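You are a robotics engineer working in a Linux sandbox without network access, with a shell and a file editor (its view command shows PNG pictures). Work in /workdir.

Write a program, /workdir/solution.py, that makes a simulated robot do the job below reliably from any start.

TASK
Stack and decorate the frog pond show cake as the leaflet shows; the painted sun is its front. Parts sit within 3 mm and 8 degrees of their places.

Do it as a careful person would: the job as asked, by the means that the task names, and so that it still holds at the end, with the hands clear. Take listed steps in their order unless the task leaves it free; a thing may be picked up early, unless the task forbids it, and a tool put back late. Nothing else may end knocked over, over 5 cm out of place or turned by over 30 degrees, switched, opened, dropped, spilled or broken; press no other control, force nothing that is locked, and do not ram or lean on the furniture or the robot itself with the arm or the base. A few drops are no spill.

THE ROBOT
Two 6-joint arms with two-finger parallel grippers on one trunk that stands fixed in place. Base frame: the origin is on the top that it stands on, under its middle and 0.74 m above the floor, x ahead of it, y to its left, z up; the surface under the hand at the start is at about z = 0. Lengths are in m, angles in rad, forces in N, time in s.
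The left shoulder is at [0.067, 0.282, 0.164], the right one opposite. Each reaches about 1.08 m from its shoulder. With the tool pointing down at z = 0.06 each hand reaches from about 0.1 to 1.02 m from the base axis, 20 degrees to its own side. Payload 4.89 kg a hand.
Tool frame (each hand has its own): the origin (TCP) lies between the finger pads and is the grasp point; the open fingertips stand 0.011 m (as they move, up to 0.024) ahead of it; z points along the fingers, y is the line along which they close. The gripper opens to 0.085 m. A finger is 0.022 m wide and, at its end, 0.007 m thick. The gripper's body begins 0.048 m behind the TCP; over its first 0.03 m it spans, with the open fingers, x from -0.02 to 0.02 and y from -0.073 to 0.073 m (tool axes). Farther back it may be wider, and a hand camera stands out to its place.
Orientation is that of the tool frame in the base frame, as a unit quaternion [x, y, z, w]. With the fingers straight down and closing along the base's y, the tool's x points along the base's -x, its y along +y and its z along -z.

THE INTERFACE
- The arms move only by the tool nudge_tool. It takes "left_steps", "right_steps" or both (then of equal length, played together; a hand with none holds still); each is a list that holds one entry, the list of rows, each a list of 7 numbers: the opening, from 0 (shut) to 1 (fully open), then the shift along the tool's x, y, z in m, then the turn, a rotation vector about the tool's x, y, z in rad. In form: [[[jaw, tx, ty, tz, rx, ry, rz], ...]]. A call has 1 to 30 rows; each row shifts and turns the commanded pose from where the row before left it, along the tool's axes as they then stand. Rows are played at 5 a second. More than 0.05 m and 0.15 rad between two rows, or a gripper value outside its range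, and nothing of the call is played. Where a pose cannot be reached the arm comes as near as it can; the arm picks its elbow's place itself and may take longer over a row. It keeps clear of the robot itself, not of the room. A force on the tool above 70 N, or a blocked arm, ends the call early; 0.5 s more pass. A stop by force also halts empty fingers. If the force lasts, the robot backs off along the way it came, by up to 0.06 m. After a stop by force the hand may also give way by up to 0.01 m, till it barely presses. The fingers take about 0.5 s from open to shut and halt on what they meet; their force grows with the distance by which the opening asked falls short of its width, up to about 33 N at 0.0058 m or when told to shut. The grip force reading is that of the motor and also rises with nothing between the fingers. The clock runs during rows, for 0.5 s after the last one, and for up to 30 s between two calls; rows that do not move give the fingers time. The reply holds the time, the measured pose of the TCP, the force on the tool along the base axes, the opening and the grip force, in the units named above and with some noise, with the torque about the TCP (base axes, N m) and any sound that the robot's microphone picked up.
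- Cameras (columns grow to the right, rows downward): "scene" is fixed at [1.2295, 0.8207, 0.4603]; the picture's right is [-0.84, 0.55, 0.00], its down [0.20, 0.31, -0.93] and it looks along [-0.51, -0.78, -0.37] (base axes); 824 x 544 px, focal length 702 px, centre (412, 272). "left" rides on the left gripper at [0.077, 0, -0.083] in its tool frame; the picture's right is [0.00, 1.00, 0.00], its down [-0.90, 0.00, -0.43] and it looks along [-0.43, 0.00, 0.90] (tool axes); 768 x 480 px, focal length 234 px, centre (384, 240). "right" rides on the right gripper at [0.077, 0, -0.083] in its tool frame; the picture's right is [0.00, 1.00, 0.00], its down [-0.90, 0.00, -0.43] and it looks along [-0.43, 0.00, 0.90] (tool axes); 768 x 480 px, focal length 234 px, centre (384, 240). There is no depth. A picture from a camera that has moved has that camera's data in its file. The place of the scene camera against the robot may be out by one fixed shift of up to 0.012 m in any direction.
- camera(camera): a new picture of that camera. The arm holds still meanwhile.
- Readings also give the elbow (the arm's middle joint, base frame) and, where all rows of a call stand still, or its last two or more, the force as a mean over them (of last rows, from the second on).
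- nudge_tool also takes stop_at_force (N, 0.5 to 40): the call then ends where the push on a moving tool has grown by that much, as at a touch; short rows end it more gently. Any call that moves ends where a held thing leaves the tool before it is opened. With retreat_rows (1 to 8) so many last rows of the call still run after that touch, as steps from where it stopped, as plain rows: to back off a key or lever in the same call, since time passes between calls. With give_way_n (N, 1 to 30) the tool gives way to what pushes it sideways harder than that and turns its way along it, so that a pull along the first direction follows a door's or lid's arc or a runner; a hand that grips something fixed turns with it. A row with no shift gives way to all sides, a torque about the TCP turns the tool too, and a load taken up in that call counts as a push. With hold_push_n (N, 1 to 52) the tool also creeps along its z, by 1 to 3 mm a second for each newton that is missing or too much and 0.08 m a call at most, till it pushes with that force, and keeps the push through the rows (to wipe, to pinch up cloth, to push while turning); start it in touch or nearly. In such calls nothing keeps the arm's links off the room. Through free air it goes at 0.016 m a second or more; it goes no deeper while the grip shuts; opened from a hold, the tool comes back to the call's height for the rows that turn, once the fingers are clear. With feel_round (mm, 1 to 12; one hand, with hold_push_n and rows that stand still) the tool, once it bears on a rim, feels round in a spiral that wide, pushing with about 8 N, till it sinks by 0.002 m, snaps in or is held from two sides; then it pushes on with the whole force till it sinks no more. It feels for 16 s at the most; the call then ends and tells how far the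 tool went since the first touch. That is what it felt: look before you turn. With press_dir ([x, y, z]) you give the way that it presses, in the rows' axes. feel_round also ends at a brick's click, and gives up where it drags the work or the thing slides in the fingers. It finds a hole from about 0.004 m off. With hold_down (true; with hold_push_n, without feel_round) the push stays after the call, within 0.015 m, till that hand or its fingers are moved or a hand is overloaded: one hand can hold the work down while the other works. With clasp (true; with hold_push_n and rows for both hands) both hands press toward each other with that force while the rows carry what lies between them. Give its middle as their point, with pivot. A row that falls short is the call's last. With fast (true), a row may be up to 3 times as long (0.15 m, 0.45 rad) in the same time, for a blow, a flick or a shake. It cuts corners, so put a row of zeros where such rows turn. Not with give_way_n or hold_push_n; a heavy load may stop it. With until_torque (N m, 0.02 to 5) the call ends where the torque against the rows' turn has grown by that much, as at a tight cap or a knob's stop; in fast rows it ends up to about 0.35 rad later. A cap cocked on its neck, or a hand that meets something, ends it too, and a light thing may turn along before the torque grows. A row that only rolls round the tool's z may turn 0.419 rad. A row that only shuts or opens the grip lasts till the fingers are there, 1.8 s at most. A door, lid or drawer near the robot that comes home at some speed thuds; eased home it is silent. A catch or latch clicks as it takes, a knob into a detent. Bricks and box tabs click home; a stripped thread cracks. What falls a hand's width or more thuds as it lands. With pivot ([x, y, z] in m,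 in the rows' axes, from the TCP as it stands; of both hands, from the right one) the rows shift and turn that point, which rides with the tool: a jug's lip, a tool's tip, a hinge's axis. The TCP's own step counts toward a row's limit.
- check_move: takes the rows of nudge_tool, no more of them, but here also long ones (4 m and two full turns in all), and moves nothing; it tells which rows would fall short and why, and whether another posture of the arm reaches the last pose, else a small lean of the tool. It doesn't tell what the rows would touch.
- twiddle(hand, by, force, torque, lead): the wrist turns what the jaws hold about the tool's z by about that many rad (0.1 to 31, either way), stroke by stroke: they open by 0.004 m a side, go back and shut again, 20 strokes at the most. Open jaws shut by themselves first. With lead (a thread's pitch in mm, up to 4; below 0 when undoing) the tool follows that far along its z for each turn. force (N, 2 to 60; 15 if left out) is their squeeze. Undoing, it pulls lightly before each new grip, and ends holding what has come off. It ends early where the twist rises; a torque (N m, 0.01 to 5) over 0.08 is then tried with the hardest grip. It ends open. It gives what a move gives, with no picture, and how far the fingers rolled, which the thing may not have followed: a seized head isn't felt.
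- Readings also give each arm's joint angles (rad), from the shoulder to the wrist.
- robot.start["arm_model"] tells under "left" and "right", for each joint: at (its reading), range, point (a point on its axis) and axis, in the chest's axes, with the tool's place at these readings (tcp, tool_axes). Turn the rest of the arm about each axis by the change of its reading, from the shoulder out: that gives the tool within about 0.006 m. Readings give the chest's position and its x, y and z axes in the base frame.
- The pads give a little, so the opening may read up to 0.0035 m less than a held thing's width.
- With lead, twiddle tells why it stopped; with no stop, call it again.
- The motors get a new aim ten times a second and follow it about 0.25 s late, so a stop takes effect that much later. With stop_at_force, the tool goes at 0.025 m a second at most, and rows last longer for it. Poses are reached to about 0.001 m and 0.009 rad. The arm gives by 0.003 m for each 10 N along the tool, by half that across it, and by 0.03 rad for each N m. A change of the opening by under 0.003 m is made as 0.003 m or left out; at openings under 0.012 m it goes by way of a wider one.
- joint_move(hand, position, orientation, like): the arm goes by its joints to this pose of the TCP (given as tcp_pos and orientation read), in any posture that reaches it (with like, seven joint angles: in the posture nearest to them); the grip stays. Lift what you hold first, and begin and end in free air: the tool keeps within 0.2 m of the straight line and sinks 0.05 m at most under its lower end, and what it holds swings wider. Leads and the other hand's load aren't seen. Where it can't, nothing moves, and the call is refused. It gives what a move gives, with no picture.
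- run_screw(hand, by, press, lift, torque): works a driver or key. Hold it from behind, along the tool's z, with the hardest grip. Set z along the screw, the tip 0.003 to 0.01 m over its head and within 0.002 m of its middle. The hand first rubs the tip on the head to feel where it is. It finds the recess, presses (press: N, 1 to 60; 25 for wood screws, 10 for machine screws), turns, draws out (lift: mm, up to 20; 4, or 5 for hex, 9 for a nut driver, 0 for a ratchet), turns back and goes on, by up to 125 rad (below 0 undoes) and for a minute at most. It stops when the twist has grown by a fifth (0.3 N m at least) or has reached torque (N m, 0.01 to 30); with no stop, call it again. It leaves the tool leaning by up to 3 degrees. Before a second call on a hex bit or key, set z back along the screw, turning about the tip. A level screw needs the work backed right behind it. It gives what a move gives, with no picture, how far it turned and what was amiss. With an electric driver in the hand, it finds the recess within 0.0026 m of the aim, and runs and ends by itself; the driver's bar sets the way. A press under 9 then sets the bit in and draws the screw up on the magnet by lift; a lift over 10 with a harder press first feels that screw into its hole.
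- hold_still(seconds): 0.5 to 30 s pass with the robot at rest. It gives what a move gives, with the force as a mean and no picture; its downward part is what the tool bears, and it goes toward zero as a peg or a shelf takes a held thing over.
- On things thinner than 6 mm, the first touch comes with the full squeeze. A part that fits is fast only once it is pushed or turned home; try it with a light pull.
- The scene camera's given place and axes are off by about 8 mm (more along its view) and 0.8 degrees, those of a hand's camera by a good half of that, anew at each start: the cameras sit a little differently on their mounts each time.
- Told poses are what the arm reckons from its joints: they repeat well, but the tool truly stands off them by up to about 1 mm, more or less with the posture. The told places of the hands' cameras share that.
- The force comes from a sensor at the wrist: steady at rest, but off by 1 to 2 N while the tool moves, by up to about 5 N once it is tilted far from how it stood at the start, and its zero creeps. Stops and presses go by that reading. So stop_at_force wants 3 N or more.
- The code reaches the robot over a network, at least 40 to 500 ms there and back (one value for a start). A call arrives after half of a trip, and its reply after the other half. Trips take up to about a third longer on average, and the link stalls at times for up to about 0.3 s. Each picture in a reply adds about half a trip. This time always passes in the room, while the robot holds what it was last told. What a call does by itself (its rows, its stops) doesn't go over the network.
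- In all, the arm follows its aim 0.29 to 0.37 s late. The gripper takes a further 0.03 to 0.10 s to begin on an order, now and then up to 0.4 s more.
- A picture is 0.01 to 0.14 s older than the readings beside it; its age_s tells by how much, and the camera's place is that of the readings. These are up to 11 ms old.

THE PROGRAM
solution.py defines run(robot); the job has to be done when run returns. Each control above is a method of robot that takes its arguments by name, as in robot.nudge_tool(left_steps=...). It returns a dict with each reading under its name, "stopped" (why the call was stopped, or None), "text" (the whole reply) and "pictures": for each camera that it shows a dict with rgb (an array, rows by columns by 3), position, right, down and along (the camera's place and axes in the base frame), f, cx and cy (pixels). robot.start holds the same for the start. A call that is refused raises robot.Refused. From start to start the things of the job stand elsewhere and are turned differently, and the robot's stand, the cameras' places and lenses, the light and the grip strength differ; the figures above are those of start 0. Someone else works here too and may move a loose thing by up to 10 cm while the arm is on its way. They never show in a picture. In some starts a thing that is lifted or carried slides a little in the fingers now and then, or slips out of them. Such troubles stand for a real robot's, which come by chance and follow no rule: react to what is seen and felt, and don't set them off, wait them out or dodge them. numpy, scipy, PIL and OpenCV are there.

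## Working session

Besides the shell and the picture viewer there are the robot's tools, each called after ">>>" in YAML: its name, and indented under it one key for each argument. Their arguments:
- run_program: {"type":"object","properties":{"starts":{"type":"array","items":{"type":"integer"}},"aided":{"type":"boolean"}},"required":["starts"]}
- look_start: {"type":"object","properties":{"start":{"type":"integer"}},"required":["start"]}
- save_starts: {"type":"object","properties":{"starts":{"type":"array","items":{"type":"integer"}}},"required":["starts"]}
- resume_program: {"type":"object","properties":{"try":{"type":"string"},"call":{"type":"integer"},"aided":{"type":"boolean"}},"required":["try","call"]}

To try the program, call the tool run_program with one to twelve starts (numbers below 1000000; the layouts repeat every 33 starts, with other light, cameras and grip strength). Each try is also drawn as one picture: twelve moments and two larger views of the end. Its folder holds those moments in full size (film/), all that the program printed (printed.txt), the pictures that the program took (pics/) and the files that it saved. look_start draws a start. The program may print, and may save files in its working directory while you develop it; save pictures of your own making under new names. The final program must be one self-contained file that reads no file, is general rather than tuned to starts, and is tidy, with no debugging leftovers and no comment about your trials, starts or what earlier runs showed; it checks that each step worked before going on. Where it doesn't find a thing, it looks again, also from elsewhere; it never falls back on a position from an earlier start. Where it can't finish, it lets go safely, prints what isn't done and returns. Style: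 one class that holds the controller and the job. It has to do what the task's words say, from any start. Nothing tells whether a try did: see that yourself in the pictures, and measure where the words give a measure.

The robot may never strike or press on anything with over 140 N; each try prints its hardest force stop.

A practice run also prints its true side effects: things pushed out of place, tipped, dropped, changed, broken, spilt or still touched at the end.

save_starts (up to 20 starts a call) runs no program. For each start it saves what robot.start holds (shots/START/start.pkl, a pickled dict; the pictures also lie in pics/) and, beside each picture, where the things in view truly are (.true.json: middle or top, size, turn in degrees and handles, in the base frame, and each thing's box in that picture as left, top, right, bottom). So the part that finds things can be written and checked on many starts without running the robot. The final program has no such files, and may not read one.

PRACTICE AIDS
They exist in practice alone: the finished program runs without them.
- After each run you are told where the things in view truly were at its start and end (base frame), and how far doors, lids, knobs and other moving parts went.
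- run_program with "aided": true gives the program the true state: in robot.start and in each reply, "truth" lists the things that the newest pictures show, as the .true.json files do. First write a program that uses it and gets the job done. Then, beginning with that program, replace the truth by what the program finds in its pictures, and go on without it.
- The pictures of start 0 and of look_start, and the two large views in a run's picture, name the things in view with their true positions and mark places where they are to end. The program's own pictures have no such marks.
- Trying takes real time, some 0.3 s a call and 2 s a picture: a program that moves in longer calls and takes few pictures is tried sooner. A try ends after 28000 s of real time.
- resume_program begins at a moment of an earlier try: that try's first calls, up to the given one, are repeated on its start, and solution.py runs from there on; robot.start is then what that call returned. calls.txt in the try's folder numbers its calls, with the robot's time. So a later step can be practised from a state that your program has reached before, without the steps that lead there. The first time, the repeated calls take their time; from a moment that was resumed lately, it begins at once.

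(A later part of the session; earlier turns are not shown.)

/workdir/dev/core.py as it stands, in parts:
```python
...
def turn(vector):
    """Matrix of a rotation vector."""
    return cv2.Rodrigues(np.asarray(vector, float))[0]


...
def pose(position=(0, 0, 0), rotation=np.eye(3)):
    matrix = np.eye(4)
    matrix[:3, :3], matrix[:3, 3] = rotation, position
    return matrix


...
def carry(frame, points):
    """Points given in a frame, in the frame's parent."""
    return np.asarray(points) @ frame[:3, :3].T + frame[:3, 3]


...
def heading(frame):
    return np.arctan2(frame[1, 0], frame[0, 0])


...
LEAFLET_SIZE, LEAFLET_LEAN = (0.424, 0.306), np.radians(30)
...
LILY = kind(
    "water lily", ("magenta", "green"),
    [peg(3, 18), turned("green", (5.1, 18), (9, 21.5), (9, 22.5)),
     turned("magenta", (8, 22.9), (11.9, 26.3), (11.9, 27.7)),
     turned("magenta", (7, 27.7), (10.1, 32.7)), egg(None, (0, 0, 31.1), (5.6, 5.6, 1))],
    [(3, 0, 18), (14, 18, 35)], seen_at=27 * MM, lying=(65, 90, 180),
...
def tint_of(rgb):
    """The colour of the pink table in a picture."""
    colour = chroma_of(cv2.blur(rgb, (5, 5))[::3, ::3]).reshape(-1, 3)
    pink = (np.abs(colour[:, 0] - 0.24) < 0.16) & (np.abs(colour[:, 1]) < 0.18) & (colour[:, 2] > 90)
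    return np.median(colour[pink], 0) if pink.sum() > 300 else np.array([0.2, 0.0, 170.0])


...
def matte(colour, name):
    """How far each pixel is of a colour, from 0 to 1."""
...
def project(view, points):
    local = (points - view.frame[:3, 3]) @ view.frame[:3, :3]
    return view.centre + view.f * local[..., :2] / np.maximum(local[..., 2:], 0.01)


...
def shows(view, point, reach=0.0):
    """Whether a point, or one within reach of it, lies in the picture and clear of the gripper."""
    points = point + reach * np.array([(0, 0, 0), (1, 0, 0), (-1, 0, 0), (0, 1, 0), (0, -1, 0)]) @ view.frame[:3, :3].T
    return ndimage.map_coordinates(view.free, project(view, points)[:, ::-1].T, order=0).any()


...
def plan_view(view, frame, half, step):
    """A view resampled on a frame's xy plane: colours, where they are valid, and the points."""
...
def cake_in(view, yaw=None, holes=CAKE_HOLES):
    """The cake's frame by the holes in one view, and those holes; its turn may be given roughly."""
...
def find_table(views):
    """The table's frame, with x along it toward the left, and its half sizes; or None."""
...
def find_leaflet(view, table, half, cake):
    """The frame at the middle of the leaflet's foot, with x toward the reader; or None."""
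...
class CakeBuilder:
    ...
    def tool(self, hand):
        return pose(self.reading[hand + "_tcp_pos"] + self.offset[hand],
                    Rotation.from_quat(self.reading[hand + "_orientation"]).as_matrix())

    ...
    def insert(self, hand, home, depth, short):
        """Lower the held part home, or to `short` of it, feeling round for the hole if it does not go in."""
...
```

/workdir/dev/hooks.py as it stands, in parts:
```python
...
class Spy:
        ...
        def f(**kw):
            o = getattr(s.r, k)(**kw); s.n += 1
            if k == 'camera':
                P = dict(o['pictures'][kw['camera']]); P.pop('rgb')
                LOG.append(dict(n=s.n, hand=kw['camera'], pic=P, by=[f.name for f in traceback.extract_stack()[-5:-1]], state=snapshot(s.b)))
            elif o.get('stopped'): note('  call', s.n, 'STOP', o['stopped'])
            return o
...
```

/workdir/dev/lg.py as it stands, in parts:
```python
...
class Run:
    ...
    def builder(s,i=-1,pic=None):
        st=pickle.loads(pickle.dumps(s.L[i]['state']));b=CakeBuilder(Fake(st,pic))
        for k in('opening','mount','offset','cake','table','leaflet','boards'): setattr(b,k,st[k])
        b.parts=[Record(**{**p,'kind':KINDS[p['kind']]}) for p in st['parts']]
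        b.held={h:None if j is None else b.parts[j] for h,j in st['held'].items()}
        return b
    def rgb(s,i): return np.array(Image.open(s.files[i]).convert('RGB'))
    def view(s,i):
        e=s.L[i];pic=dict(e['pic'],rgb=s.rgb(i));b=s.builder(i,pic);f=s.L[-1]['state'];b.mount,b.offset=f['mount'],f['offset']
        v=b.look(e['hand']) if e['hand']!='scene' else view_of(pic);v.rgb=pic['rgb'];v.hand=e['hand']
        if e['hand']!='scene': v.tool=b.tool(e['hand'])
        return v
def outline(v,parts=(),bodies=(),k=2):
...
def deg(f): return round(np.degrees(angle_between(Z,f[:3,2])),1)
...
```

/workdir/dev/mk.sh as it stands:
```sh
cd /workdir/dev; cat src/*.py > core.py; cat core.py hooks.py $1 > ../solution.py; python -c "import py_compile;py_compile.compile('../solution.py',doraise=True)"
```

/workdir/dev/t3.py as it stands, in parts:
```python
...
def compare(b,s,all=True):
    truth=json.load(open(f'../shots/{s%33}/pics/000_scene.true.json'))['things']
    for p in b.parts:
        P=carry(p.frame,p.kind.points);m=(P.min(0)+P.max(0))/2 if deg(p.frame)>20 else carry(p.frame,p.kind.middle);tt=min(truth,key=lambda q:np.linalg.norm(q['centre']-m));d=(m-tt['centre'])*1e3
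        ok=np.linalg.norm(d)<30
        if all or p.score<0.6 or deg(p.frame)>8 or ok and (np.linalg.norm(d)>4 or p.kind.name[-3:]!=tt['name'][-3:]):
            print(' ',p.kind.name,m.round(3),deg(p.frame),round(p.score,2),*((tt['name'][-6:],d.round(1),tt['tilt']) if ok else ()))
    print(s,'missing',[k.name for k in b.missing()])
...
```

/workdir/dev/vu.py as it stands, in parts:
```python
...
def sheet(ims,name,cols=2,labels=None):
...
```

```bash
cd /workdir/dev; wc -l src/*.py | tail -1; sh mk.sh m1.py && tail -4 ../solution.py
```

```text
 1836 total
traced('forget', lambda b, o, pre, p: note('FORGET', b.robot.n, f'pic{len(LOG)-1}', p.kind.name, mm(p.frame[:3, 3]), round(p.score, 2)))
def main(b):
    b.survey()
    print(len(b.parts), [k.name for k in b.missing()])
```

>>> run_program:
  starts: [2,3,8,9,10,11,13,14,15,16,18,27]

```text
start 2: the program ran to its end; ended at 61 s after 33 calls; force stops 0; side effects: none; picture: runs/010_start2/film.png
truly, at the start (base frame, m): show cake base middle [0.778, 0.042, 0.041], turned 93.0 degrees; middle cake tier middle [0.733, -0.343, 0.047], turned 95.0 degrees; small cake tier middle [0.899, -0.262, 0.023], turned 149.0 degrees; cake candle middle [0.876, -0.187, 0.043], turned 90.0 degrees; cake candle middle [0.876, -0.133, 0.043], turned 90.0 degrees; cake candle middle [0.822, -0.187, 0.043], turned 90.0 degrees; cake candle middle [0.822, -0.133, 0.043], turned 90.0 degrees; cake pillar middle [0.62, -0.164, 0.034], turned -163.0 degrees; cake pillar middle [0.57, -0.179, 0.034], turned 147.0 degrees; cake pillar middle [0.622, -0.123, 0.034], turned 163.0 degrees; cake pillar middle [0.636, 0.224, 0.034], turned 177.0 degrees; sugar lily pad middle [0.701, 0.166, 0.014], turned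 -114.0 degrees; sugar lily pad middle [0.987, 0.345, 0.014], turned -35.0 degrees; sugar lily pad middle [0.972, 0.419, 0.014], turned -90.0 degrees; sugar water lily middle [0.95, -0.031, 0.018], turned 160.0 degrees; sugar water lily middle [0.716, 0.471, 0.018], turned 154.0 degrees
truly, at the end (base frame, m): show cake base middle [0.778, 0.042, 0.041], turned 93.0 degrees; middle cake tier middle [0.733, -0.343, 0.047], turned 95.0 degrees; small cake tier middle [0.899, -0.262, 0.023], turned 149.0 degrees; cake candle middle [0.876, -0.187, 0.043], turned 90.0 degrees; cake candle middle [0.876, -0.133, 0.043], turned 90.0 degrees; cake candle middle [0.822, -0.187, 0.043], turned 90.0 degrees; cake candle middle [0.822, -0.133, 0.043], turned 90.0 degrees; cake pillar middle [0.62, -0.164, 0.034], turned -163.0 degrees; cake pillar middle [0.57, -0.179, 0.034], turned 147.0 degrees; cake pillar middle [0.622, -0.123, 0.034], turned 163.0 degrees; cake pillar middle [0.636, 0.224, 0.034], turned 177.0 degrees; sugar lily pad middle [0.701, 0.166, 0.014], turned -114.0 degrees; sugar lily pad middle [0.987, 0.345, 0.014], turned -35.0 degrees; sugar lily pad middle [0.972, 0.419, 0.014], turned -90.0 degrees; sugar water lily middle [0.95, -0.031, 0.018], turned 160.0 degrees; sugar water lily middle [0.716, 0.471, 0.018], turned 154.0 degrees
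20 []

start 3: the program ran to its end; ended at 58 s after 33 calls; force stops 0; side effects: none; picture: runs/010_start3/film.png
truly, at the start (base frame, m): show cake base middle [0.783, 0.048, 0.041], turned 90.0 degrees; middle cake tier middle [0.597, -0.305, 0.047], turned -159.0 degrees; small cake tier middle [0.756, -0.286, 0.023], turned -160.0 degrees; cake candle middle [0.853, -0.181, 0.043], turned 86.0 degrees; cake candle middle [0.857, -0.127, 0.043], turned 86.0 degrees; cake candle middle [0.799, -0.177, 0.043], turned 86.0 degrees; cake candle middle [0.803, -0.123, 0.043], turned 86.0 degrees; cake pillar middle [0.906, -0.259, 0.034], turned -68.0 degrees; cake pillar middle [0.632, 0.096, 0.034], turned 12.0 degrees; cake pillar middle [0.978, -0.044, 0.034], turned -36.0 degrees; cake pillar middle [0.689, -0.256, 0.01], turned 1.0 degrees; sugar lily pad middle [0.595, 0.407, 0.014], turned -147.0 degrees; sugar lily pad middle [0.727, 0.479, 0.014], turned -149.0 degrees; sugar lily pad middle [0.853, 0.493, 0.014], turned 72.0 degrees; sugar water lily middle [0.88, 0.411, 0.023], turned 171.0 degrees; sugar water lily middle [0.65, 0.253, 0.018], turned 161.0 degrees
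truly, at the end (base frame, m): show cake base middle [0.783, 0.048, 0.041], turned 90.0 degrees; middle cake tier middle [0.597, -0.305, 0.047], turned -159.0 degrees; small cake tier middle [0.756, -0.286, 0.023], turned -160.0 degrees; cake candle middle [0.853, -0.181, 0.043], turned 86.0 degrees; cake candle middle [0.857, -0.127, 0.043], turned 86.0 degrees; cake candle middle [0.799, -0.177, 0.043], turned 86.0 degrees; cake candle middle [0.803, -0.123, 0.043], turned 86.0 degrees; cake pillar middle [0.906, -0.259, 0.034], turned -68.0 degrees; cake pillar middle [0.632, 0.096, 0.034], turned 12.0 degrees; cake pillar middle [0.978, -0.044, 0.034], turned -36.0 degrees; cake pillar middle [0.689, -0.256, 0.01], turned 1.0 degrees; sugar lily pad middle [0.595, 0.407, 0.014], turned -147.0 degrees; sugar lily pad middle [0.727, 0.479, 0.014], turned -149.0 degrees; sugar lily pad middle [0.853, 0.493, 0.014], turned 72.0 degrees; sugar water lily middle [0.88, 0.411, 0.023], turned 171.0 degrees; sugar water lily middle [0.65, 0.253, 0.018], turned 161.0 degrees
20 []

start 8: the program ran to its end; ended at 61 s after 33 calls; force stops 0; side effects: none; picture: runs/010_start8/film.png
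truly, at the start (base frame, m): show cake base middle [0.825, 0.012, 0.041], turned 179.0 degrees; middle cake tier middle [0.684, -0.412, 0.047], turned 48.0 degrees; small cake tier middle [0.95, -0.385, 0.023], turned -13.0 degrees; cake candle middle [0.836, -0.25, 0.043], turned 87.0 degrees; cake candle middle [0.839, -0.196, 0.043], turned 87.0 degrees; cake candle middle [0.782, -0.247, 0.043], turned 87.0 degrees; cake candle middle [0.785, -0.193, 0.043], turned 87.0 degrees; cake pillar middle [0.97, -0.225, 0.034], turned 126.0 degrees; cake pillar middle [0.63, -0.033, 0.034], turned -178.0 degrees; cake pillar middle [0.812, -0.311, 0.034], turned 151.0 degrees; cake pillar middle [0.953, -0.149, 0.034], turned -155.0 degrees; sugar lily pad middle [0.682, 0.376, 0.014], turned 80.0 degrees; sugar lily pad middle [0.858, 0.449, 0.014], turned 56.0 degrees; sugar lily pad middle [0.568, 0.333, 0.014], turned 39.0 degrees; sugar water lily middle [0.863, 0.392, 0.018], turned 137.0 degrees; sugar water lily middle [0.714, 0.456, 0.018], turned 176.0 degrees
truly, at the end (base frame, m): show cake base middle [0.825, 0.012, 0.041], turned 179.0 degrees; middle cake tier middle [0.684, -0.412, 0.047], turned 48.0 degrees; small cake tier middle [0.95, -0.385, 0.023], turned -13.0 degrees; cake candle middle [0.836, -0.25, 0.043], turned 87.0 degrees; cake candle middle [0.839, -0.196, 0.043], turned 87.0 degrees; cake candle middle [0.782, -0.247, 0.043], turned 87.0 degrees; cake candle middle [0.785, -0.193, 0.043], turned 87.0 degrees; cake pillar middle [0.97, -0.225, 0.034], turned 126.0 degrees; cake pillar middle [0.63, -0.033, 0.034], turned -178.0 degrees; cake pillar middle [0.812, -0.311, 0.034], turned 151.0 degrees; cake pillar middle [0.953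, -0.149, 0.034], turned -155.0 degrees; sugar lily pad middle [0.682, 0.376, 0.014], turned 80.0 degrees; sugar lily pad middle [0.858, 0.449, 0.014], turned 56.0 degrees; sugar lily pad middle [0.568, 0.333, 0.014], turned 39.0 degrees; sugar water lily middle [0.863, 0.392, 0.018], turned 137.0 degrees; sugar water lily middle [0.714, 0.456, 0.018], turned 176.0 degrees
20 []

start 9: the program ran to its end; ended at 81 s after 36 calls; force stops 0; side effects: none; picture: runs/010_start9/film.png
truly, at the start (base frame, m): show cake base middle [0.781, 0.041, 0.041], turned 86.0 degrees; middle cake tier middle [0.757, -0.349, 0.047], turned 79.0 degrees; small cake tier middle [0.619, -0.278, 0.023], turned -4.0 degrees; cake candle middle [0.911, -0.192, 0.043], turned 92.0 degrees; cake candle middle [0.909, -0.138, 0.043], turned 92.0 degrees; cake candle middle [0.857, -0.194, 0.043], turned 92.0 degrees; cake candle middle [0.855, -0.14, 0.043], turned 92.0 degrees; cake pillar middle [0.863, -0.306, 0.034], turned -96.0 degrees; cake pillar middle [0.91, -0.328, 0.034], turned 140.0 degrees; cake pillar middle [0.683, -0.13, 0.034], turned 86.0 degrees; cake pillar middle [0.983, -0.059, 0.034], turned -119.0 degrees; sugar lily pad middle [0.628, 0.232, 0.014], turned 166.0 degrees; sugar lily pad middle [0.89, 0.451, 0.014], turned 14.0 degrees; sugar lily pad middle [0.969, 0.152, 0.014], turned -40.0 degrees; sugar water lily middle [0.666, 0.146, 0.009], turned 122.0 degrees; sugar water lily middle [0.928, 0.301, 0.025], turned 123.0 degrees
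truly, at the end (base frame, m): show cake base middle [0.781, 0.041, 0.041], turned 86.0 degrees; middle cake tier middle [0.757, -0.349, 0.047], turned 79.0 degrees; small cake tier middle [0.619, -0.278, 0.023], turned -4.0 degrees; cake candle middle [0.911, -0.192, 0.043], turned 92.0 degrees; cake candle middle [0.909, -0.138, 0.043], turned 92.0 degrees; cake candle middle [0.857, -0.194, 0.043], turned 92.0 degrees; cake candle middle [0.855, -0.14, 0.043], turned 92.0 degrees; cake pillar middle [0.863, -0.306, 0.034], turned -96.0 degrees; cake pillar middle [0.91, -0.328, 0.034], turned 140.0 degrees; cake pillar middle [0.683, -0.13, 0.034], turned 86.0 degrees; cake pillar middle [0.983, -0.059, 0.034], turned -119.0 degrees; sugar lily pad middle [0.628, 0.232, 0.014], turned 166.0 degrees; sugar lily pad middle [0.89, 0.451, 0.014], turned 14.0 degrees; sugar lily pad middle [0.969, 0.152, 0.014], turned -40.0 degrees; sugar water lily middle [0.666, 0.146, 0.009], turned 122.0 degrees; sugar water lily middle [0.928, 0.301, 0.025], turned 123.0 degrees
20 []

start 10: the program ran to its end; ended at 62 s after 33 calls; force stops 0; side effects: none; picture: runs/010_start10/film.png
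truly, at the start (base frame, m): show cake base middle [0.775, 0.032, 0.041], turned 92.0 degrees; middle cake tier middle [0.618, -0.456, 0.047], turned 45.0 degrees; small cake tier middle [0.986, -0.235, 0.023], turned 163.0 degrees; cake candle middle [0.876, -0.237, 0.043], turned 90.0 degrees; cake candle middle [0.876, -0.183, 0.043], turned 90.0 degrees; cake candle middle [0.822, -0.237, 0.043], turned 90.0 degrees; cake candle middle [0.822, -0.183, 0.043], turned 90.0 degrees; cake pillar middle [0.636, -0.143, 0.034], turned 146.0 degrees; cake pillar middle [0.648, -0.214, 0.034], turned 48.0 degrees; cake pillar middle [0.944, -0.136, 0.034], turned -162.0 degrees; cake pillar middle [0.55, -0.289, 0.034], turned 52.0 degrees; sugar lily pad middle [0.888, 0.452, 0.014], turned -148.0 degrees; sugar lily pad middle [0.945, 0.287, 0.009], turned 66.0 degrees; sugar lily pad middle [0.953, 0.431, 0.014], turned -173.0 degrees; sugar water lily middle [0.612, 0.041, 0.018], turned -169.0 degrees; sugar water lily middle [0.637, 0.28, 0.018], turned 67.0 degrees
truly, at the end (base frame, m): show cake base middle [0.775, 0.032, 0.041], turned 92.0 degrees; middle cake tier middle [0.618, -0.456, 0.047], turned 45.0 degrees; small cake tier middle [0.986, -0.235, 0.023], turned 163.0 degrees; cake candle middle [0.876, -0.237, 0.043], turned 90.0 degrees; cake candle middle [0.876, -0.183, 0.043], turned 90.0 degrees; cake candle middle [0.822, -0.237, 0.043], turned 90.0 degrees; cake candle middle [0.822, -0.183, 0.043], turned 90.0 degrees; cake pillar middle [0.636, -0.143, 0.034], turned 146.0 degrees; cake pillar middle [0.648, -0.214, 0.034], turned 48.0 degrees; cake pillar middle [0.944, -0.136, 0.034], turned -162.0 degrees; cake pillar middle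 [0.55, -0.289, 0.034], turned 52.0 degrees; sugar lily pad middle [0.888, 0.452, 0.014], turned -148.0 degrees; sugar lily pad middle [0.945, 0.287, 0.009], turned 66.0 degrees; sugar lily pad middle [0.953, 0.431, 0.014], turned -173.0 degrees; sugar water lily middle [0.612, 0.041, 0.018], turned -169.0 degrees; sugar water lily middle [0.637, 0.28, 0.018], turned 67.0 degrees
20 []

start 11: the program ran to its end; ended at 14 s after 10 calls; force stops 0; side effects: none; picture: runs/010_start11/film.png
truly, at the start (base frame, m): show cake base middle [0.778, 0.057, 0.041], turned 16.0 degrees; middle cake tier middle [0.717, -0.356, 0.047], turned -80.0 degrees; small cake tier middle [0.914, -0.235, 0.023], turned 62.0 degrees; cake candle middle [0.815, -0.189, 0.043], turned 89.0 degrees; cake candle middle [0.816, -0.135, 0.043], turned 89.0 degrees; cake candle middle [0.761, -0.188, 0.043], turned 89.0 degrees; cake candle middle [0.762, -0.134, 0.043], turned 89.0 degrees; cake pillar middle [0.598, 0.093, 0.034], turned 54.0 degrees; cake pillar middle [0.818, -0.261, 0.034], turned -10.0 degrees; cake pillar middle [0.895, -0.164, 0.034], turned 157.0 degrees; cake pillar middle [0.559, -0.207, 0.034], turned 94.0 degrees; sugar lily pad middle [0.589, 0.262, 0.014], turned 82.0 degrees; sugar lily pad middle [0.522, 0.379, 0.014], turned 13.0 degrees; sugar lily pad middle [0.584, 0.148, 0.014], turned 41.0 degrees; sugar water lily middle [0.678, 0.463, 0.018], turned -17.0 degrees; sugar water lily middle [0.79, 0.471, 0.018], turned -33.0 degrees
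truly, at the end (base frame, m): show cake base middle [0.778, 0.057, 0.041], turned 16.0 degrees; middle cake tier middle [0.717, -0.356, 0.047], turned -80.0 degrees; small cake tier middle [0.914, -0.235, 0.023], turned 62.0 degrees; cake candle middle [0.815, -0.189, 0.043], turned 89.0 degrees; cake candle middle [0.816, -0.135, 0.043], turned 89.0 degrees; cake candle middle [0.761, -0.188, 0.043], turned 89.0 degrees; cake candle middle [0.762, -0.134, 0.043], turned 89.0 degrees; cake pillar middle [0.598, 0.093, 0.034], turned 54.0 degrees; cake pillar middle [0.818, -0.261, 0.034], turned -10.0 degrees; cake pillar middle [0.895, -0.164, 0.034], turned 157.0 degrees; cake pillar middle [0.559, -0.207, 0.034], turned 94.0 degrees; sugar lily pad middle [0.589, 0.262, 0.014], turned 82.0 degrees; sugar lily pad middle [0.522, 0.379, 0.014], turned 13.0 degrees; sugar lily pad middle [0.584, 0.148, 0.014], turned 41.0 degrees; sugar water lily middle [0.678, 0.463, 0.018], turned -17.0 degrees; sugar water lily middle [0.79, 0.471, 0.018], turned -33.0 degrees
e "solution.py", line 1868, in run
    main(b)
    ~~~~^^^
  File "solution.py", line 1890, in main
    b.survey()
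    ~~~~~~~~^^
  File "solution.py", line 1261, in survey
    raise Setback("the table or the leaflet is not to be seen")
<run_path>.Setback: the table or the leaflet is not to be seen

start 13: the program ran to its end; ended at 68 s after 33 calls; force stops 0; side effects: none; picture: runs/010_start13/film.png
truly, at the start (base frame, m): show cake base middle [0.758, 0.033, 0.041], turned 87.0 degrees; middle cake tier middle [0.726, -0.327, 0.047], turned 125.0 degrees; small cake tier middle [0.92, -0.33, 0.023], turned -87.0 degrees; cake candle middle [0.876, -0.187, 0.043], turned 90.0 degrees; cake candle middle [0.876, -0.133, 0.043], turned 90.0 degrees; cake candle middle [0.822, -0.187, 0.043], turned 90.0 degrees; cake candle middle [0.822, -0.133, 0.043], turned 90.0 degrees; cake pillar middle [0.967, -0.191, 0.034], turned -65.0 degrees; cake pillar middle [0.561, -0.157, 0.034], turned -6.0 degrees; cake pillar middle [0.928, -0.141, 0.034], turned 176.0 degrees; cake pillar middle [0.649, -0.185, 0.034], turned 131.0 degrees; sugar lily pad middle [0.948, 0.158, 0.014], turned 136.0 degrees; sugar lily pad middle [0.764, 0.177, 0.014], turned 151.0 degrees; sugar lily pad middle [0.641, 0.3, 0.014], turned 47.0 degrees; sugar water lily middle [0.981, 0.347, 0.018], turned 73.0 degrees; sugar water lily middle [0.786, 0.304, 0.025], turned -35.0 degrees
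truly, at the end (base frame, m): show cake base middle [0.758, 0.033, 0.041], turned 87.0 degrees; middle cake tier middle [0.726, -0.327, 0.047], turned 125.0 degrees; small cake tier middle [0.92, -0.33, 0.023], turned -87.0 degrees; cake candle middle [0.876, -0.187, 0.043], turned 90.0 degrees; cake candle middle [0.876, -0.133, 0.043], turned 90.0 degrees; cake candle middle [0.822, -0.187, 0.043], turned 90.0 degrees; cake candle middle [0.822, -0.133, 0.043], turned 90.0 degrees; cake pillar middle [0.967, -0.191, 0.034], turned -65.0 degrees; cake pillar middle [0.561, -0.157, 0.034], turned -6.0 degrees; cake pillar middle [0.928, -0.141, 0.034], turned 176.0 degrees; cake pillar middle [0.649, -0.185, 0.034], turned 131.0 degrees; sugar lily pad middle [0.948, 0.158, 0.014], turned 136.0 degrees; sugar lily pad middle [0.764, 0.177, 0.014], turned 151.0 degrees; sugar lily pad middle [0.641, 0.3, 0.014], turned 47.0 degrees; sugar water lily middle [0.981, 0.347, 0.018], turned 73.0 degrees; sugar water lily middle [0.786, 0.304, 0.025], turned -35.0 degrees
20 []

start 14: the program ran to its end; ended at 48 s after 26 calls; force stops 0; side effects: none; picture: runs/010_start14/film.png
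truly, at the start (base frame, m): show cake base middle [0.755, 0.052, 0.041], turned 97.0 degrees; middle cake tier middle [0.745, -0.407, 0.047], turned -155.0 degrees; small cake tier middle [0.941, -0.388, 0.023], turned 116.0 degrees; cake candle middle [0.876, -0.187, 0.043], turned 90.0 degrees; cake candle middle [0.876, -0.133, 0.043], turned 90.0 degrees; cake candle middle [0.822, -0.187, 0.043], turned 90.0 degrees; cake candle middle [0.822, -0.133, 0.043], turned 90.0 degrees; cake pillar middle [0.95, -0.072, 0.034], turned 105.0 degrees; cake pillar middle [0.936, 0.069, 0.034], turned -93.0 degrees; cake pillar middle [0.944, -0.17, 0.034], turned -73.0 degrees; cake pillar middle [0.637, -0.13, 0.034], turned -177.0 degrees; sugar lily pad middle [0.984, 0.314, 0.014], turned 24.0 degrees; sugar lily pad middle [0.76, 0.418, 0.009], turned 68.0 degrees; sugar lily pad middle [0.933, 0.128, 0.014], turned 84.0 degrees; sugar water lily middle [0.872, 0.46, 0.018], turned -60.0 degrees; sugar water lily middle [0.943, 0.485, 0.018], turned -10.0 degrees
truly, at the end (base frame, m): show cake base middle [0.696, 0.019, 0.041], turned 97.0 degrees; middle cake tier middle [0.745, -0.407, 0.047], turned -155.0 degrees; small cake tier middle [0.941, -0.388, 0.023], turned 116.0 degrees; cake candle middle [0.876, -0.187, 0.043], turned 90.0 degrees; cake candle middle [0.876, -0.133, 0.043], turned 90.0 degrees; cake candle middle [0.822, -0.187, 0.043], turned 90.0 degrees; cake candle middle [0.822, -0.133, 0.043], turned 90.0 degrees; cake pillar middle [0.95, -0.072, 0.034], turned 105.0 degrees; cake pillar middle [0.936, 0.069, 0.034], turned -93.0 degrees; cake pillar middle [0.944, -0.17, 0.034], turned -73.0 degrees; cake pillar middle [0.637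, -0.13, 0.034], turned -177.0 degrees; sugar lily pad middle [0.984, 0.314, 0.014], turned 24.0 degrees; sugar lily pad middle [0.76, 0.418, 0.009], turned 68.0 degrees; sugar lily pad middle [0.933, 0.128, 0.014], turned 84.0 degrees; sugar water lily middle [0.872, 0.46, 0.018], turned -60.0 degrees; sugar water lily middle [0.943, 0.485, 0.018], turned -10.0 degrees
   views, overviews = views + self.calibrate(hand, own), overviews + own
                               ~~~~~~~~~~~~~~^^^^^^^^^^^
  File "solution.py", line 1224, in calibrate
    raise Setback(f"the {hand} camera could not be calibrated")
<run_path>.Setback: the left camera could not be calibrated

start 15: the program ran to its end; ended at 13 s after 10 calls; force stops 0; side effects: none; picture: runs/010_start15/film.png
truly, at the start (base frame, m): show cake base middle [0.78, 0.053, 0.041], turned 89.0 degrees; middle cake tier middle [0.659, -0.411, 0.047], turned 11.0 degrees; small cake tier middle [0.923, -0.35, 0.023], turned -12.0 degrees; cake candle middle [0.861, -0.241, 0.043], turned 86.0 degrees; cake candle middle [0.865, -0.187, 0.043], turned 86.0 degrees; cake candle middle [0.807, -0.237, 0.043], turned 86.0 degrees; cake candle middle [0.811, -0.183, 0.043], turned 86.0 degrees; cake pillar middle [0.952, -0.25, 0.034], turned -25.0 degrees; cake pillar middle [0.545, -0.226, 0.034], turned -17.0 degrees; cake pillar middle [0.757, -0.114, 0.034], turned 120.0 degrees; cake pillar middle [0.938, 0.02, 0.034], turned 49.0 degrees; sugar lily pad middle [0.941, 0.458, 0.014], turned -57.0 degrees; sugar lily pad middle [0.887, 0.366, 0.021], turned -67.0 degrees; sugar lily pad middle [0.527, 0.29, 0.014], turned 27.0 degrees; sugar water lily middle [0.955, 0.194,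 0.018], turned 16.0 degrees; sugar water lily middle [0.947, 0.273, 0.018], turned -169.0 degrees
truly, at the end (base frame, m): show cake base middle [0.78, 0.053, 0.041], turned 89.0 degrees; middle cake tier middle [0.659, -0.411, 0.047], turned 11.0 degrees; small cake tier middle [0.923, -0.35, 0.023], turned -12.0 degrees; cake candle middle [0.861, -0.241, 0.043], turned 86.0 degrees; cake candle middle [0.865, -0.187, 0.043], turned 86.0 degrees; cake candle middle [0.807, -0.237, 0.043], turned 86.0 degrees; cake candle middle [0.811, -0.183, 0.043], turned 86.0 degrees; cake pillar middle [0.952, -0.25, 0.034], turned -25.0 degrees; cake pillar middle [0.545, -0.226, 0.034], turned -17.0 degrees; cake pillar middle [0.757, -0.114, 0.034], turned 120.0 degrees; cake pillar middle [0.938, 0.02, 0.034], turned 49.0 degrees; sugar lily pad middle [0.941, 0.458, 0.014], turned -57.0 degrees; sugar lily pad middle [0.887, 0.366, 0.021], turned -67.0 degrees; sugar lily pad middle [0.527, 0.29, 0.014], turned 27.0 degrees; sugar water lily middle [0.955, 0.194, 0.018], turned 16.0 degrees; sugar water lily middle [0.947, 0.273, 0.018], turned -169.0 degrees
e "solution.py", line 1868, in run
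    main(b)
    ~~~~^^^
  File "solution.py", line 1890, in main
    b.survey()
    ~~~~~~~~^^
  File "solution.py", line 1261, in survey
    raise Setback("the table or the leaflet is not to be seen")
<run_path>.Setback: the table or the leaflet is not to be seen

start 16: the program ran to its end; ended at 65 s after 33 calls; force stops 0; side effects: none; picture: runs/010_start16/film.png
truly, at the start (base frame, m): show cake base middle [0.735, 0.055, 0.041], turned 90.0 degrees; middle cake tier middle [0.678, -0.304, 0.047], turned 68.0 degrees; small cake tier middle [0.89, -0.32, 0.023], turned 44.0 degrees; cake candle middle [0.905, -0.178, 0.043], turned 91.0 degrees; cake candle middle [0.904, -0.124, 0.043], turned 91.0 degrees; cake candle middle [0.851, -0.179, 0.043], turned 91.0 degrees; cake candle middle [0.85, -0.125, 0.043], turned 91.0 degrees; cake pillar middle [0.837, -0.263, 0.01], turned -166.0 degrees; cake pillar middle [0.733, -0.422, 0.034], turned 128.0 degrees; cake pillar middle [0.616, -0.159, 0.034], turned 25.0 degrees; cake pillar middle [0.585, -0.066, 0.034], turned -104.0 degrees; sugar lily pad middle [0.904, -0.003, 0.014], turned -108.0 degrees; sugar lily pad middle [0.607, 0.429, 0.009], turned -38.0 degrees; sugar lily pad middle [0.928, 0.12, 0.014], turned 81.0 degrees; sugar water lily middle [0.579, 0.053, 0.018], turned 54.0 degrees; sugar water lily middle [0.886, 0.212, 0.018], turned 171.0 degrees
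truly, at the end (base frame, m): show cake base middle [0.735, 0.055, 0.041], turned 90.0 degrees; middle cake tier middle [0.678, -0.304, 0.047], turned 68.0 degrees; small cake tier middle [0.89, -0.32, 0.023], turned 44.0 degrees; cake candle middle [0.905, -0.178, 0.043], turned 91.0 degrees; cake candle middle [0.904, -0.124, 0.043], turned 91.0 degrees; cake candle middle [0.851, -0.179, 0.043], turned 91.0 degrees; cake candle middle [0.85, -0.125, 0.043], turned 91.0 degrees; cake pillar middle [0.837, -0.263, 0.01], turned -166.0 degrees; cake pillar middle [0.733, -0.422, 0.034], turned 128.0 degrees; cake pillar middle [0.616, -0.159, 0.034], turned 25.0 degrees; cake pillar middle [0.585, -0.066, 0.034], turned -104.0 degrees; sugar lily pad middle [0.904, -0.003, 0.014], turned -108.0 degrees; sugar lily pad middle [0.607, 0.429, 0.009], turned -38.0 degrees; sugar lily pad middle [0.928, 0.12, 0.014], turned 81.0 degrees; sugar water lily middle [0.579, 0.053, 0.018], turned 54.0 degrees; sugar water lily middle [0.886, 0.212, 0.018], turned 171.0 degrees
20 []

start 18: the program ran to its end; ended at 130 s after 55 calls; force stops 0; side effects: none; picture: runs/010_start18/film.png
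truly, at the start (base frame, m): show cake base middle [0.785, 0.055, 0.041], turned 90.0 degrees; middle cake tier middle [0.637, -0.34, 0.047], turned -128.0 degrees; small cake tier middle [0.91, -0.275, 0.023], turned 91.0 degrees; cake candle middle [0.842, -0.193, 0.043], turned 91.0 degrees; cake candle middle [0.841, -0.139, 0.043], turned 91.0 degrees; cake candle middle [0.788, -0.194, 0.043], turned 91.0 degrees; cake candle middle [0.787, -0.14, 0.043], turned 91.0 degrees; cake pillar middle [0.94, -0.069, 0.034], turned -82.0 degrees; cake pillar middle [0.63, -0.025, 0.034], turned -15.0 degrees; cake pillar middle [0.628, 0.049, 0.034], turned -18.0 degrees; cake pillar middle [0.944, -0.211, 0.034], turned 157.0 degrees; sugar lily pad middle [0.632, 0.114, 0.014], turned 4.0 degrees; sugar lily pad middle [0.96, 0.377, 0.014], turned 85.0 degrees; sugar lily pad middle [0.92, 0.492, 0.014], turned 27.0 degrees; sugar water lily middle [0.881, 0.17, 0.018], turned 88.0 degrees; sugar water lily middle [0.999, 0.243, 0.018], turned -143.0 degrees
truly, at the end (base frame, m): show cake base middle [0.785, 0.055, 0.041], turned 90.0 degrees; middle cake tier middle [0.637, -0.34, 0.047], turned -128.0 degrees; small cake tier middle [0.91, -0.275, 0.023], turned 91.0 degrees; cake candle middle [0.842, -0.193, 0.043], turned 91.0 degrees; cake candle middle [0.841, -0.139, 0.043], turned 91.0 degrees; cake candle middle [0.788, -0.194, 0.043], turned 91.0 degrees; cake candle middle [0.787, -0.14, 0.043], turned 91.0 degrees; cake pillar middle [0.94, -0.069, 0.034], turned -82.0 degrees; cake pillar middle [0.63, -0.025, 0.034], turned -15.0 degrees; cake pillar middle [0.628, 0.049, 0.034], turned -18.0 degrees; cake pillar middle [0.944, -0.211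, 0.034], turned 157.0 degrees; sugar lily pad middle [0.632, 0.114, 0.014], turned 4.0 degrees; sugar lily pad middle [0.96, 0.377, 0.014], turned 85.0 degrees; sugar lily pad middle [0.92, 0.492, 0.014], turned 27.0 degrees; sugar water lily middle [0.881, 0.17, 0.018], turned 88.0 degrees; sugar water lily middle [0.999, 0.243, 0.018], turned -143.0 degrees
19 ['water lily']

start 27: the program ran to its end; ended at 63 s after 33 calls; force stops 0; side effects: none; picture: runs/010_start27/film.png
truly, at the start (base frame, m): show cake base middle [0.794, 0.002, 0.041], turned 3.0 degrees; middle cake tier middle [0.911, -0.439, 0.047], turned 107.0 degrees; small cake tier middle [1.008, -0.225, 0.023], turned 45.0 degrees; cake candle middle [0.831, -0.242, 0.043], turned 87.0 degrees; cake candle middle [0.834, -0.188, 0.043], turned 87.0 degrees; cake candle middle [0.777, -0.239, 0.043], turned 87.0 degrees; cake candle middle [0.78, -0.185, 0.043], turned 87.0 degrees; cake pillar middle [0.676, -0.43, 0.034], turned 96.0 degrees; cake pillar middle [0.639, -0.128, 0.034], turned -96.0 degrees; cake pillar middle [0.788, -0.344, 0.034], turned 97.0 degrees; cake pillar middle [0.903, -0.293, 0.034], turned -49.0 degrees; sugar lily pad middle [0.96, 0.168, 0.014], turned 143.0 degrees; sugar lily pad middle [0.971, -0.008, 0.014], turned -97.0 degrees; sugar lily pad middle [0.799, 0.378, 0.021], turned -66.0 degrees; sugar water lily middle [0.716, 0.418, 0.018], turned -121.0 degrees; sugar water lily middle [0.947, 0.26, 0.018], turned 33.0 degrees
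truly, at the end (base frame, m): show cake base middle [0.794, 0.002, 0.041], turned 3.0 degrees; middle cake tier middle [0.911, -0.439, 0.047], turned 107.0 degrees; small cake tier middle [1.008, -0.225, 0.023], turned 45.0 degrees; cake candle middle [0.831, -0.242, 0.043], turned 87.0 degrees; cake candle middle [0.834, -0.188, 0.043], turned 87.0 degrees; cake candle middle [0.777, -0.239, 0.043], turned 87.0 degrees; cake candle middle [0.78, -0.185, 0.043], turned 87.0 degrees; cake pillar middle [0.676, -0.43, 0.034], turned 96.0 degrees; cake pillar middle [0.639, -0.128, 0.034], turned -96.0 degrees; cake pillar middle [0.788, -0.344, 0.034], turned 97.0 degrees; cake pillar middle [0.903, -0.293, 0.034], turned -49.0 degrees; sugar lily pad middle [0.96, 0.168, 0.014], turned 143.0 degrees; sugar lily pad middle [0.971, -0.008, 0.014], turned -97.0 degrees; sugar lily pad middle [0.799, 0.378, 0.021], turned -66.0 degrees; sugar water lily middle [0.716, 0.418, 0.018], turned -121.0 degrees; sugar water lily middle [0.947, 0.26, 0.018], turned 33.0 degrees
20 []
```

```bash
cd /workdir/dev; cat > t7.py <<'E'
from lg import *
ims=[];lab=[]
for s in (11,15):
    r=Run(f'010_start{s}')
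    for i in (1,2,3):
        v=r.view(i);f,found=cake_in(v);t=find_table([v]);lf=t and f is not None and find_leaflet(v,*t,f)
        print(s,i,None if f is None else (f[:3,3],round(np.degrees(heading(f)))),len(found),t and (t[0][:2,3],t[1]),lf if lf is None or lf is False else lf[:2,3],tint_of(v.rgb))
    ims.append(r.rgb(1));lab.append(s)
r=Run('010_start14');b=r.builder()
for i in range(1,len(r.L)-1):
    v=r.view(i);f,found=cake_in(v,heading(b.cake.frame));print(14,i,v.tool[:3,3].round(2),None if f is None else f[:3,3],len(found))
r=Run('010_start18');b=r.builder();print([(p.frame[:3,3].round(3),deg(p.frame),round(p.score,2)) for p in b.parts if p.kind in (LILY,)] if 0 else [(p.frame[:3,3].round(3),deg(p.frame),round(p.score,2)) for p in b.parts if p.kind is LILY])
ims+=[outline(r.view(i),b.parts,k=1) for i in (5,6)];lab+=[18,18]
sheet(ims,'a',2,lab)
E
python t7.py
```

```text
11 1 (array([0.7709, 0.0534, 0.086 ]), 15) 4 (array([0.663, 0.051]), array([0.606, 0.312])) [0.5128 0.0494] [  0.1839  -0.0231 179.    ]
11 2 (array([0.7714, 0.053 , 0.086 ]), 15) 4 (array([0.6256, 0.0526]), array([0.607 , 0.3465])) [0.5149 0.053 ] [  0.1851  -0.0228 173.    ]
11 3 (array([0.7698, 0.0541, 0.0872]), 15) 4 (array([0.6868, 0.0537]), array([0.6089, 0.2867])) [0.5108 0.0471] [  0.1843  -0.0235 169.    ]
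15 1 (array([0.7791, 0.0546, 0.0763]), 89) 4 (array([0.69  , 0.0613]), array([0.5959, 0.3287])) None [  0.1449  -0.0105 175.    ]
15 2 (array([0.7783, 0.0546, 0.0767]), 89) 2 (array([0.6705, 0.0615]), array([0.5985, 0.3495])) None [  0.1449  -0.01   183.    ]
15 3 (array([0.778 , 0.0553, 0.0774]), 89) 4 (array([0.7154, 0.0626]), array([0.597 , 0.3061])) None [  0.1437  -0.01   192.    ]
14 1 [0.61 0.15 0.41] [0.7556 0.0492 0.0775] 12
14 2 [0.76 0.04 0.16] [0.7552 0.0493 0.0769] 13
14 3 [0.77 0.06 0.16] [0.7568 0.053  0.0768] 13
14 4 [0.75 0.03 0.16] [0.6916 0.0177 0.0774] 11
14 5 [0.62 0.3  0.2 ] [0.6954 0.0158 0.0767] 13
14 6 [0.9 0.3 0.2] None 0
14 7 [0.92 0.11 0.19] None 0
14 8 [0.79 0.03 0.16] [0.6945 0.0165 0.0761] 10
14 9 [0.77 0.06 0.16] [0.697  0.0171 0.0767] 9
14 10 [0.76 0.02 0.16] [0.6934 0.0166 0.0763] 13
14 11 [0.74 0.08 0.16] [0.6978 0.0203 0.0771] 12
[(array([1.001, 0.246, 0.   ]), np.float64(5.6), np.float64(0.68)), (array([ 0.859,  0.446, -0.   ]), np.float64(4.2), np.float64(0.56))]
```

View /workdir/v/a.png

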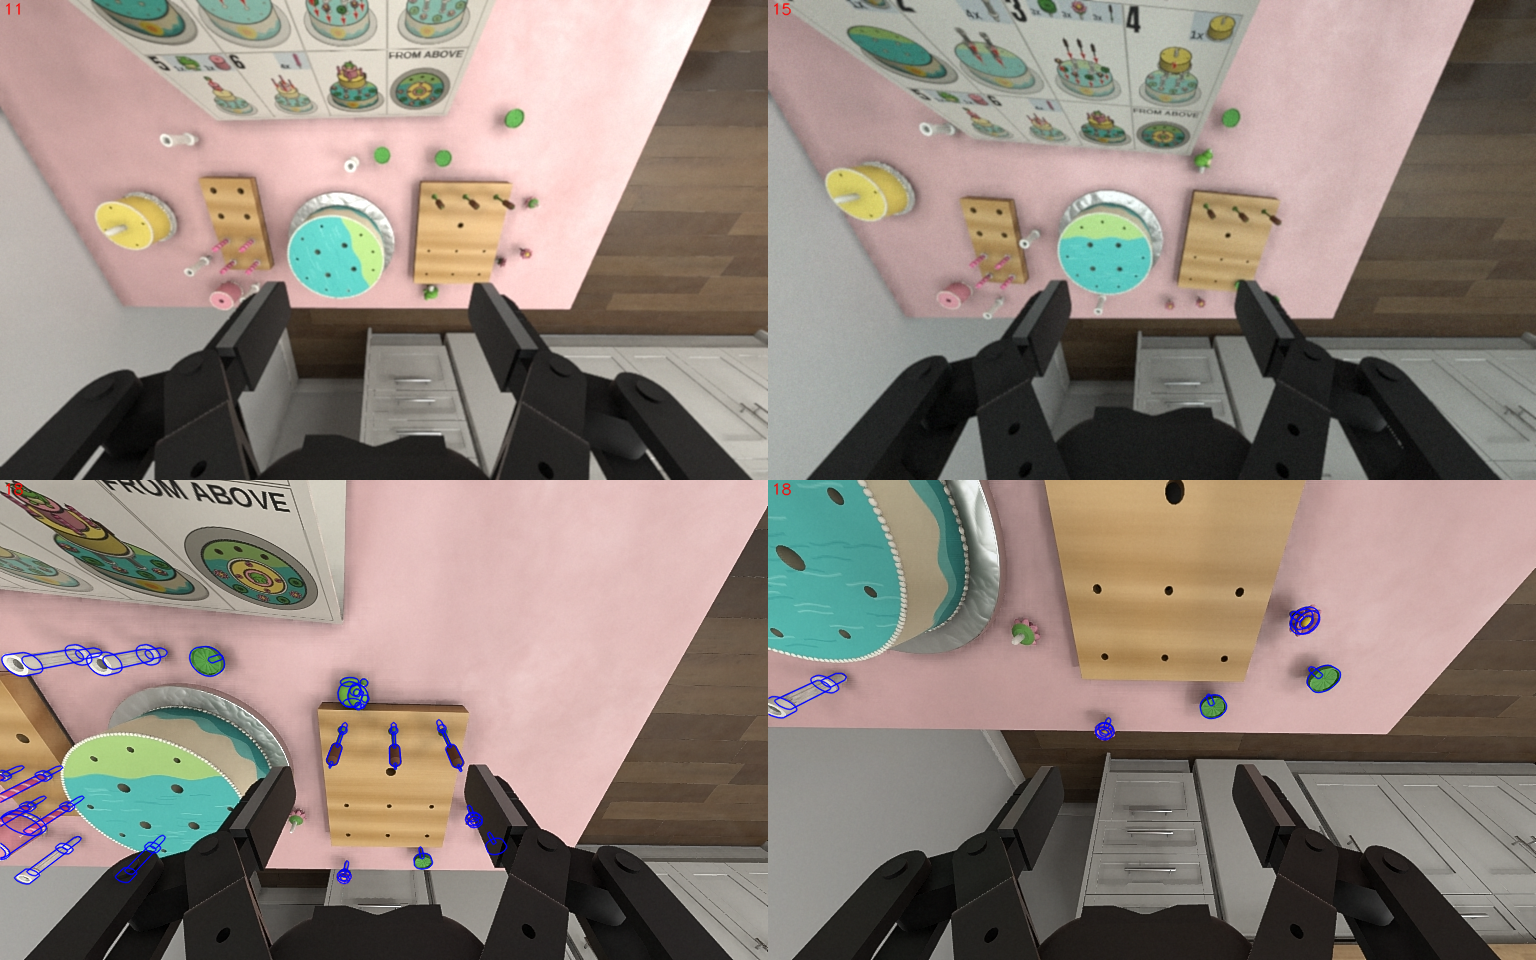

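```bash
cd /workdir/dev; cat > t8.py <<'E'
from lg import *
ims=[];lab=[]
for s in (2,3,8,9,10,13,14,16,18,27):
    r=Run(f'010_start{s}');b=r.builder();sh=b.leaflet@pose(rotation=turn(-Y*LEAFLET_LEAN))
    best=None
    for i in range(1,len(r.L)-1):
        v=r.view(i);c=carry(sh,(0,0.15,0.055));px=project(v,carry(sh,[(0,.1,0),(0,.21,0),(0,.1,.11),(0,.21,.11)]))
        if (px>0).all() and (px<(768,480)).all() and shows(v,c):
            a=cv2.contourArea(cv2.convexHull(px.astype(np.float32)))
            if best is None or a>best[0]: best=(a,v)
    v=best[1];ys=np.linspace(0.095,0.215,240);zs=np.linspace(0.115,-0.005,240)
    P=carry(sh,np.dstack([np.zeros((240,240)),*np.meshgrid(ys,zs)]));im=cv2.remap(v.rgb,project(v,P).astype(np.float32),None,cv2.INTER_CUBIC)
    ims.append(np.clip(im*(230/np.percentile(im,95)),0,255).astype(np.uint8));lab.append(s)
r=Run('010_start15');v=r.view(1);f,_=cake_in(v);table,half=find_table([v])
colour, valid, points = plan_view(v, pose(f[:3, 3] * (1, 1, 0) - 0.27 * X), (0.16, 0.4), 0.002)
m=np.dstack([matte(colour,'table')<0.5,np.abs(colour[...,1])<0.2,valid]).astype(np.uint8)*255
ims.append(cv2.resize(m.transpose(1,0,2).copy(),(240,96)));lab.append('')
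print(colour[200,::16].round(2).tolist())
sheet(ims,'a',6,lab)
E
python t8.py; python - <<'E'
import sys; sys.path.insert(0,'/workdir/dev')
import os; os.chdir('/workdir/dev')
from t3 import *
for s in (2,3,8,9,10,13,16,18,27): compare(Run(f'010_start{s}').builder(),s,False)
E
```

```text
[[0.0, 0.0, 0.0], [-0.1899999976158142, -0.009999999776482582, 1.0199999809265137], [-0.17000000178813934, -0.03999999910593033, 1.090000033378601], [-0.25, -0.23999999463558197, 0.9200000166893005], [-0.18000000715255737, -0.10000000149011612, 0.8999999761581421], [-0.1599999964237213, -0.03999999910593033, 1.090000033378601], [-0.15000000596046448, -0.4000000059604645, 0.6899999976158142], [-0.12999999523162842, -0.03999999910593033, 1.0099999904632568], [0.0, -0.009999999776482582, 1.0700000524520874], [0.0, 0.0, 1.1100000143051147], [-0.17000000178813934, 0.009999999776482582, 1.4600000381469727]]
  bulrush [0.712 0.315 0.053] 1.8 0.47
  bulrush [0.709 0.376 0.056] 4.0 0.54
  candle [ 0.822 -0.132  0.043] 0.2 0.58 candle [ 0.3  1.1 -0.1] 0
  candle [ 0.876 -0.186  0.049] 2.4 0.51 candle [0.2 0.9 5.9] 0
  candle [ 0.877 -0.132  0.043] 2.2 0.49 candle [ 0.7  0.5 -0.5] 0
  water lily [0.717 0.473 0.018] 3.7 0.6 r lily [ 0.6  1.7 -0.3] 0
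  lily pad [0.701 0.167 0.014] 175.8 0.92 ly pad [-0.2  1.2  0.4] 180
2 missing []
  bulrush [0.712 0.378 0.053] 1.4 0.56
  pillar [ 0.689 -0.256  0.011] 89.0 0.85 pillar [-0.1  0.5  1. ] 91
  water lily [0.882 0.412 0.024] 10.5 0.55 r lily [1.6 1.  0.5] 11
3 missing []
  middle tier [ 0.687 -0.414  0.042] 1.2 0.82 e tier [ 2.6 -2.2 -5.3] 0
  bulrush [0.704 0.304 0.056] 0.1 0.55
  candle [ 0.839 -0.195  0.043] 2.2 0.59 candle [ 0.1  1.1 -0.1] 0
  candle [ 0.785 -0.196  0.041] 2.8 0.47 candle [ 0.3 -2.8 -1.7] 0
  candle [ 0.782 -0.247  0.042] 1.9 0.49 candle [ 0.4 -0.5 -0.6] 0
  pillar [0.477 0.53  0.037] 5.8 0.47
  water lily [0.715 0.456 0.019] 10.2 0.72 r lily [0.7 0.5 1.4] 0
8 missing []
  bulrush [0.712 0.315 0.054] 1.3 0.59
  bulrush [0.713 0.378 0.053] 4.4 0.4
  candle [ 0.855 -0.14   0.043] 0.2 0.57 candle [ 0.2  0.4 -0.5] 0
  candle [ 0.911 -0.192  0.043] 1.2 0.58 candle [-0.1  0.3 -0. ] 0
  candle [ 0.909 -0.138  0.043] 0.5 0.55 candle [ 0.2  0.1 -0.1] 0
  pillar [ 0.908 -0.326  0.037] 2.2 0.71 pillar [-1.5  2.4  3.1] 0
  water lily [0.667 0.147 0.012] 64.2 0.69 r lily [0.8 0.7 3.5] 65
  water lily [0.929 0.3   0.022] 6.4 0.57 r lily [ 1.1 -0.6 -2.9] 0
  lily pad [0.889 0.45  0.023] 38.6 0.52 ly pad [-1.  -0.9  9. ] 0
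  water lily [0.767 0.46  0.012] 149.8 0.45
9 missing []
  middle tier [ 0.616 -0.456  0.045] 8.5 0.76 e tier [-1.6  0.5 -1.6] 0
  bulrush [0.718 0.285 0.053] 2.0 0.49
  bulrush [0.717 0.347 0.055] 1.8 0.48
  candle [ 0.821 -0.183  0.042] 2.1 0.59 candle [-1.1 -0.1 -1.1] 0
  candle [ 0.875 -0.238  0.041] 0.4 0.6 candle [-0.7 -1.1 -1.7] 0
  lily pad [0.948 0.286 0.015] 57.6 0.83 ly pad [ 2.6 -1.3  6. ] 57
10 missing []
  bulrush [0.722 0.364 0.053] 0.3 0.58
  candle [ 0.876 -0.186  0.042] 0.5 0.6 candle [ 0.2  0.8 -0.6] 0
  lily pad [ 0.763  0.175 -0.004] 18.0 0.83 ly pad [ -1.3  -1.5 -18. ] 180
13 missing []
  bulrush [0.617 0.391 0.054] 1.4 0.57
  candle [ 0.85  -0.123  0.043] 1.1 0.53 candle [-0.1  2.  -0.4] 0
  pillar [ 0.838 -0.263  0.012] 90.3 0.86 pillar [1.4 0.3 2. ] 90
  lily pad [0.608 0.433 0.015] 57.5 0.87 ly pad [0.6 4.4 5.6] 56
16 missing []
  bulrush [0.712 0.317 0.054] 2.2 0.59
  bulrush [0.707 0.375 0.057] 5.4 0.51
  candle [ 0.841 -0.138  0.043] 0.3 0.58 candle [ 0.1  1.4 -0.5] 0
  candle [ 0.842 -0.192  0.043] 1.5 0.59 candle [-0.1  1.1 -0.3] 0
  candle [ 0.787 -0.138  0.043] 1.4 0.58 candle [-0.4  2.1 -0. ] 0
  candle [ 0.788 -0.192  0.042] 1.4 0.58 candle [-0.2  2.3 -0.5] 0
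  water lily [0.858 0.445 0.017] 4.2 0.56
18 missing ['water lily']
  middle tier [ 0.915 -0.443  0.041] 4.3 0.68 e tier [ 3.6 -4.1 -6.3] 0
  small tier [ 1.007 -0.227  0.024] 95.8 0.78 e tier [-0.6 -2.2  0.6] 0
  bulrush [0.685 0.348 0.052] 1.5 0.55
  candle [ 0.834 -0.189  0.042] 0.8 0.57 candle [ 0.4 -0.7 -0.8] 0
  candle [ 0.831 -0.242  0.043] 2.2 0.59 candle [ 0.3 -0.4 -0.3] 0
  candle [ 0.778 -0.24   0.041] 0.4 0.54 candle [ 0.5 -0.8 -1.5] 0
  candle [ 0.78  -0.186  0.047] 3.2 0.47 candle [ 0.1 -0.7  4. ] 0
  pillar [ 1.025 -0.421  0.008] 105.7 0.74
  pillar [ 1.027 -0.378  0.007] 82.3 0.55
27 missing []
```

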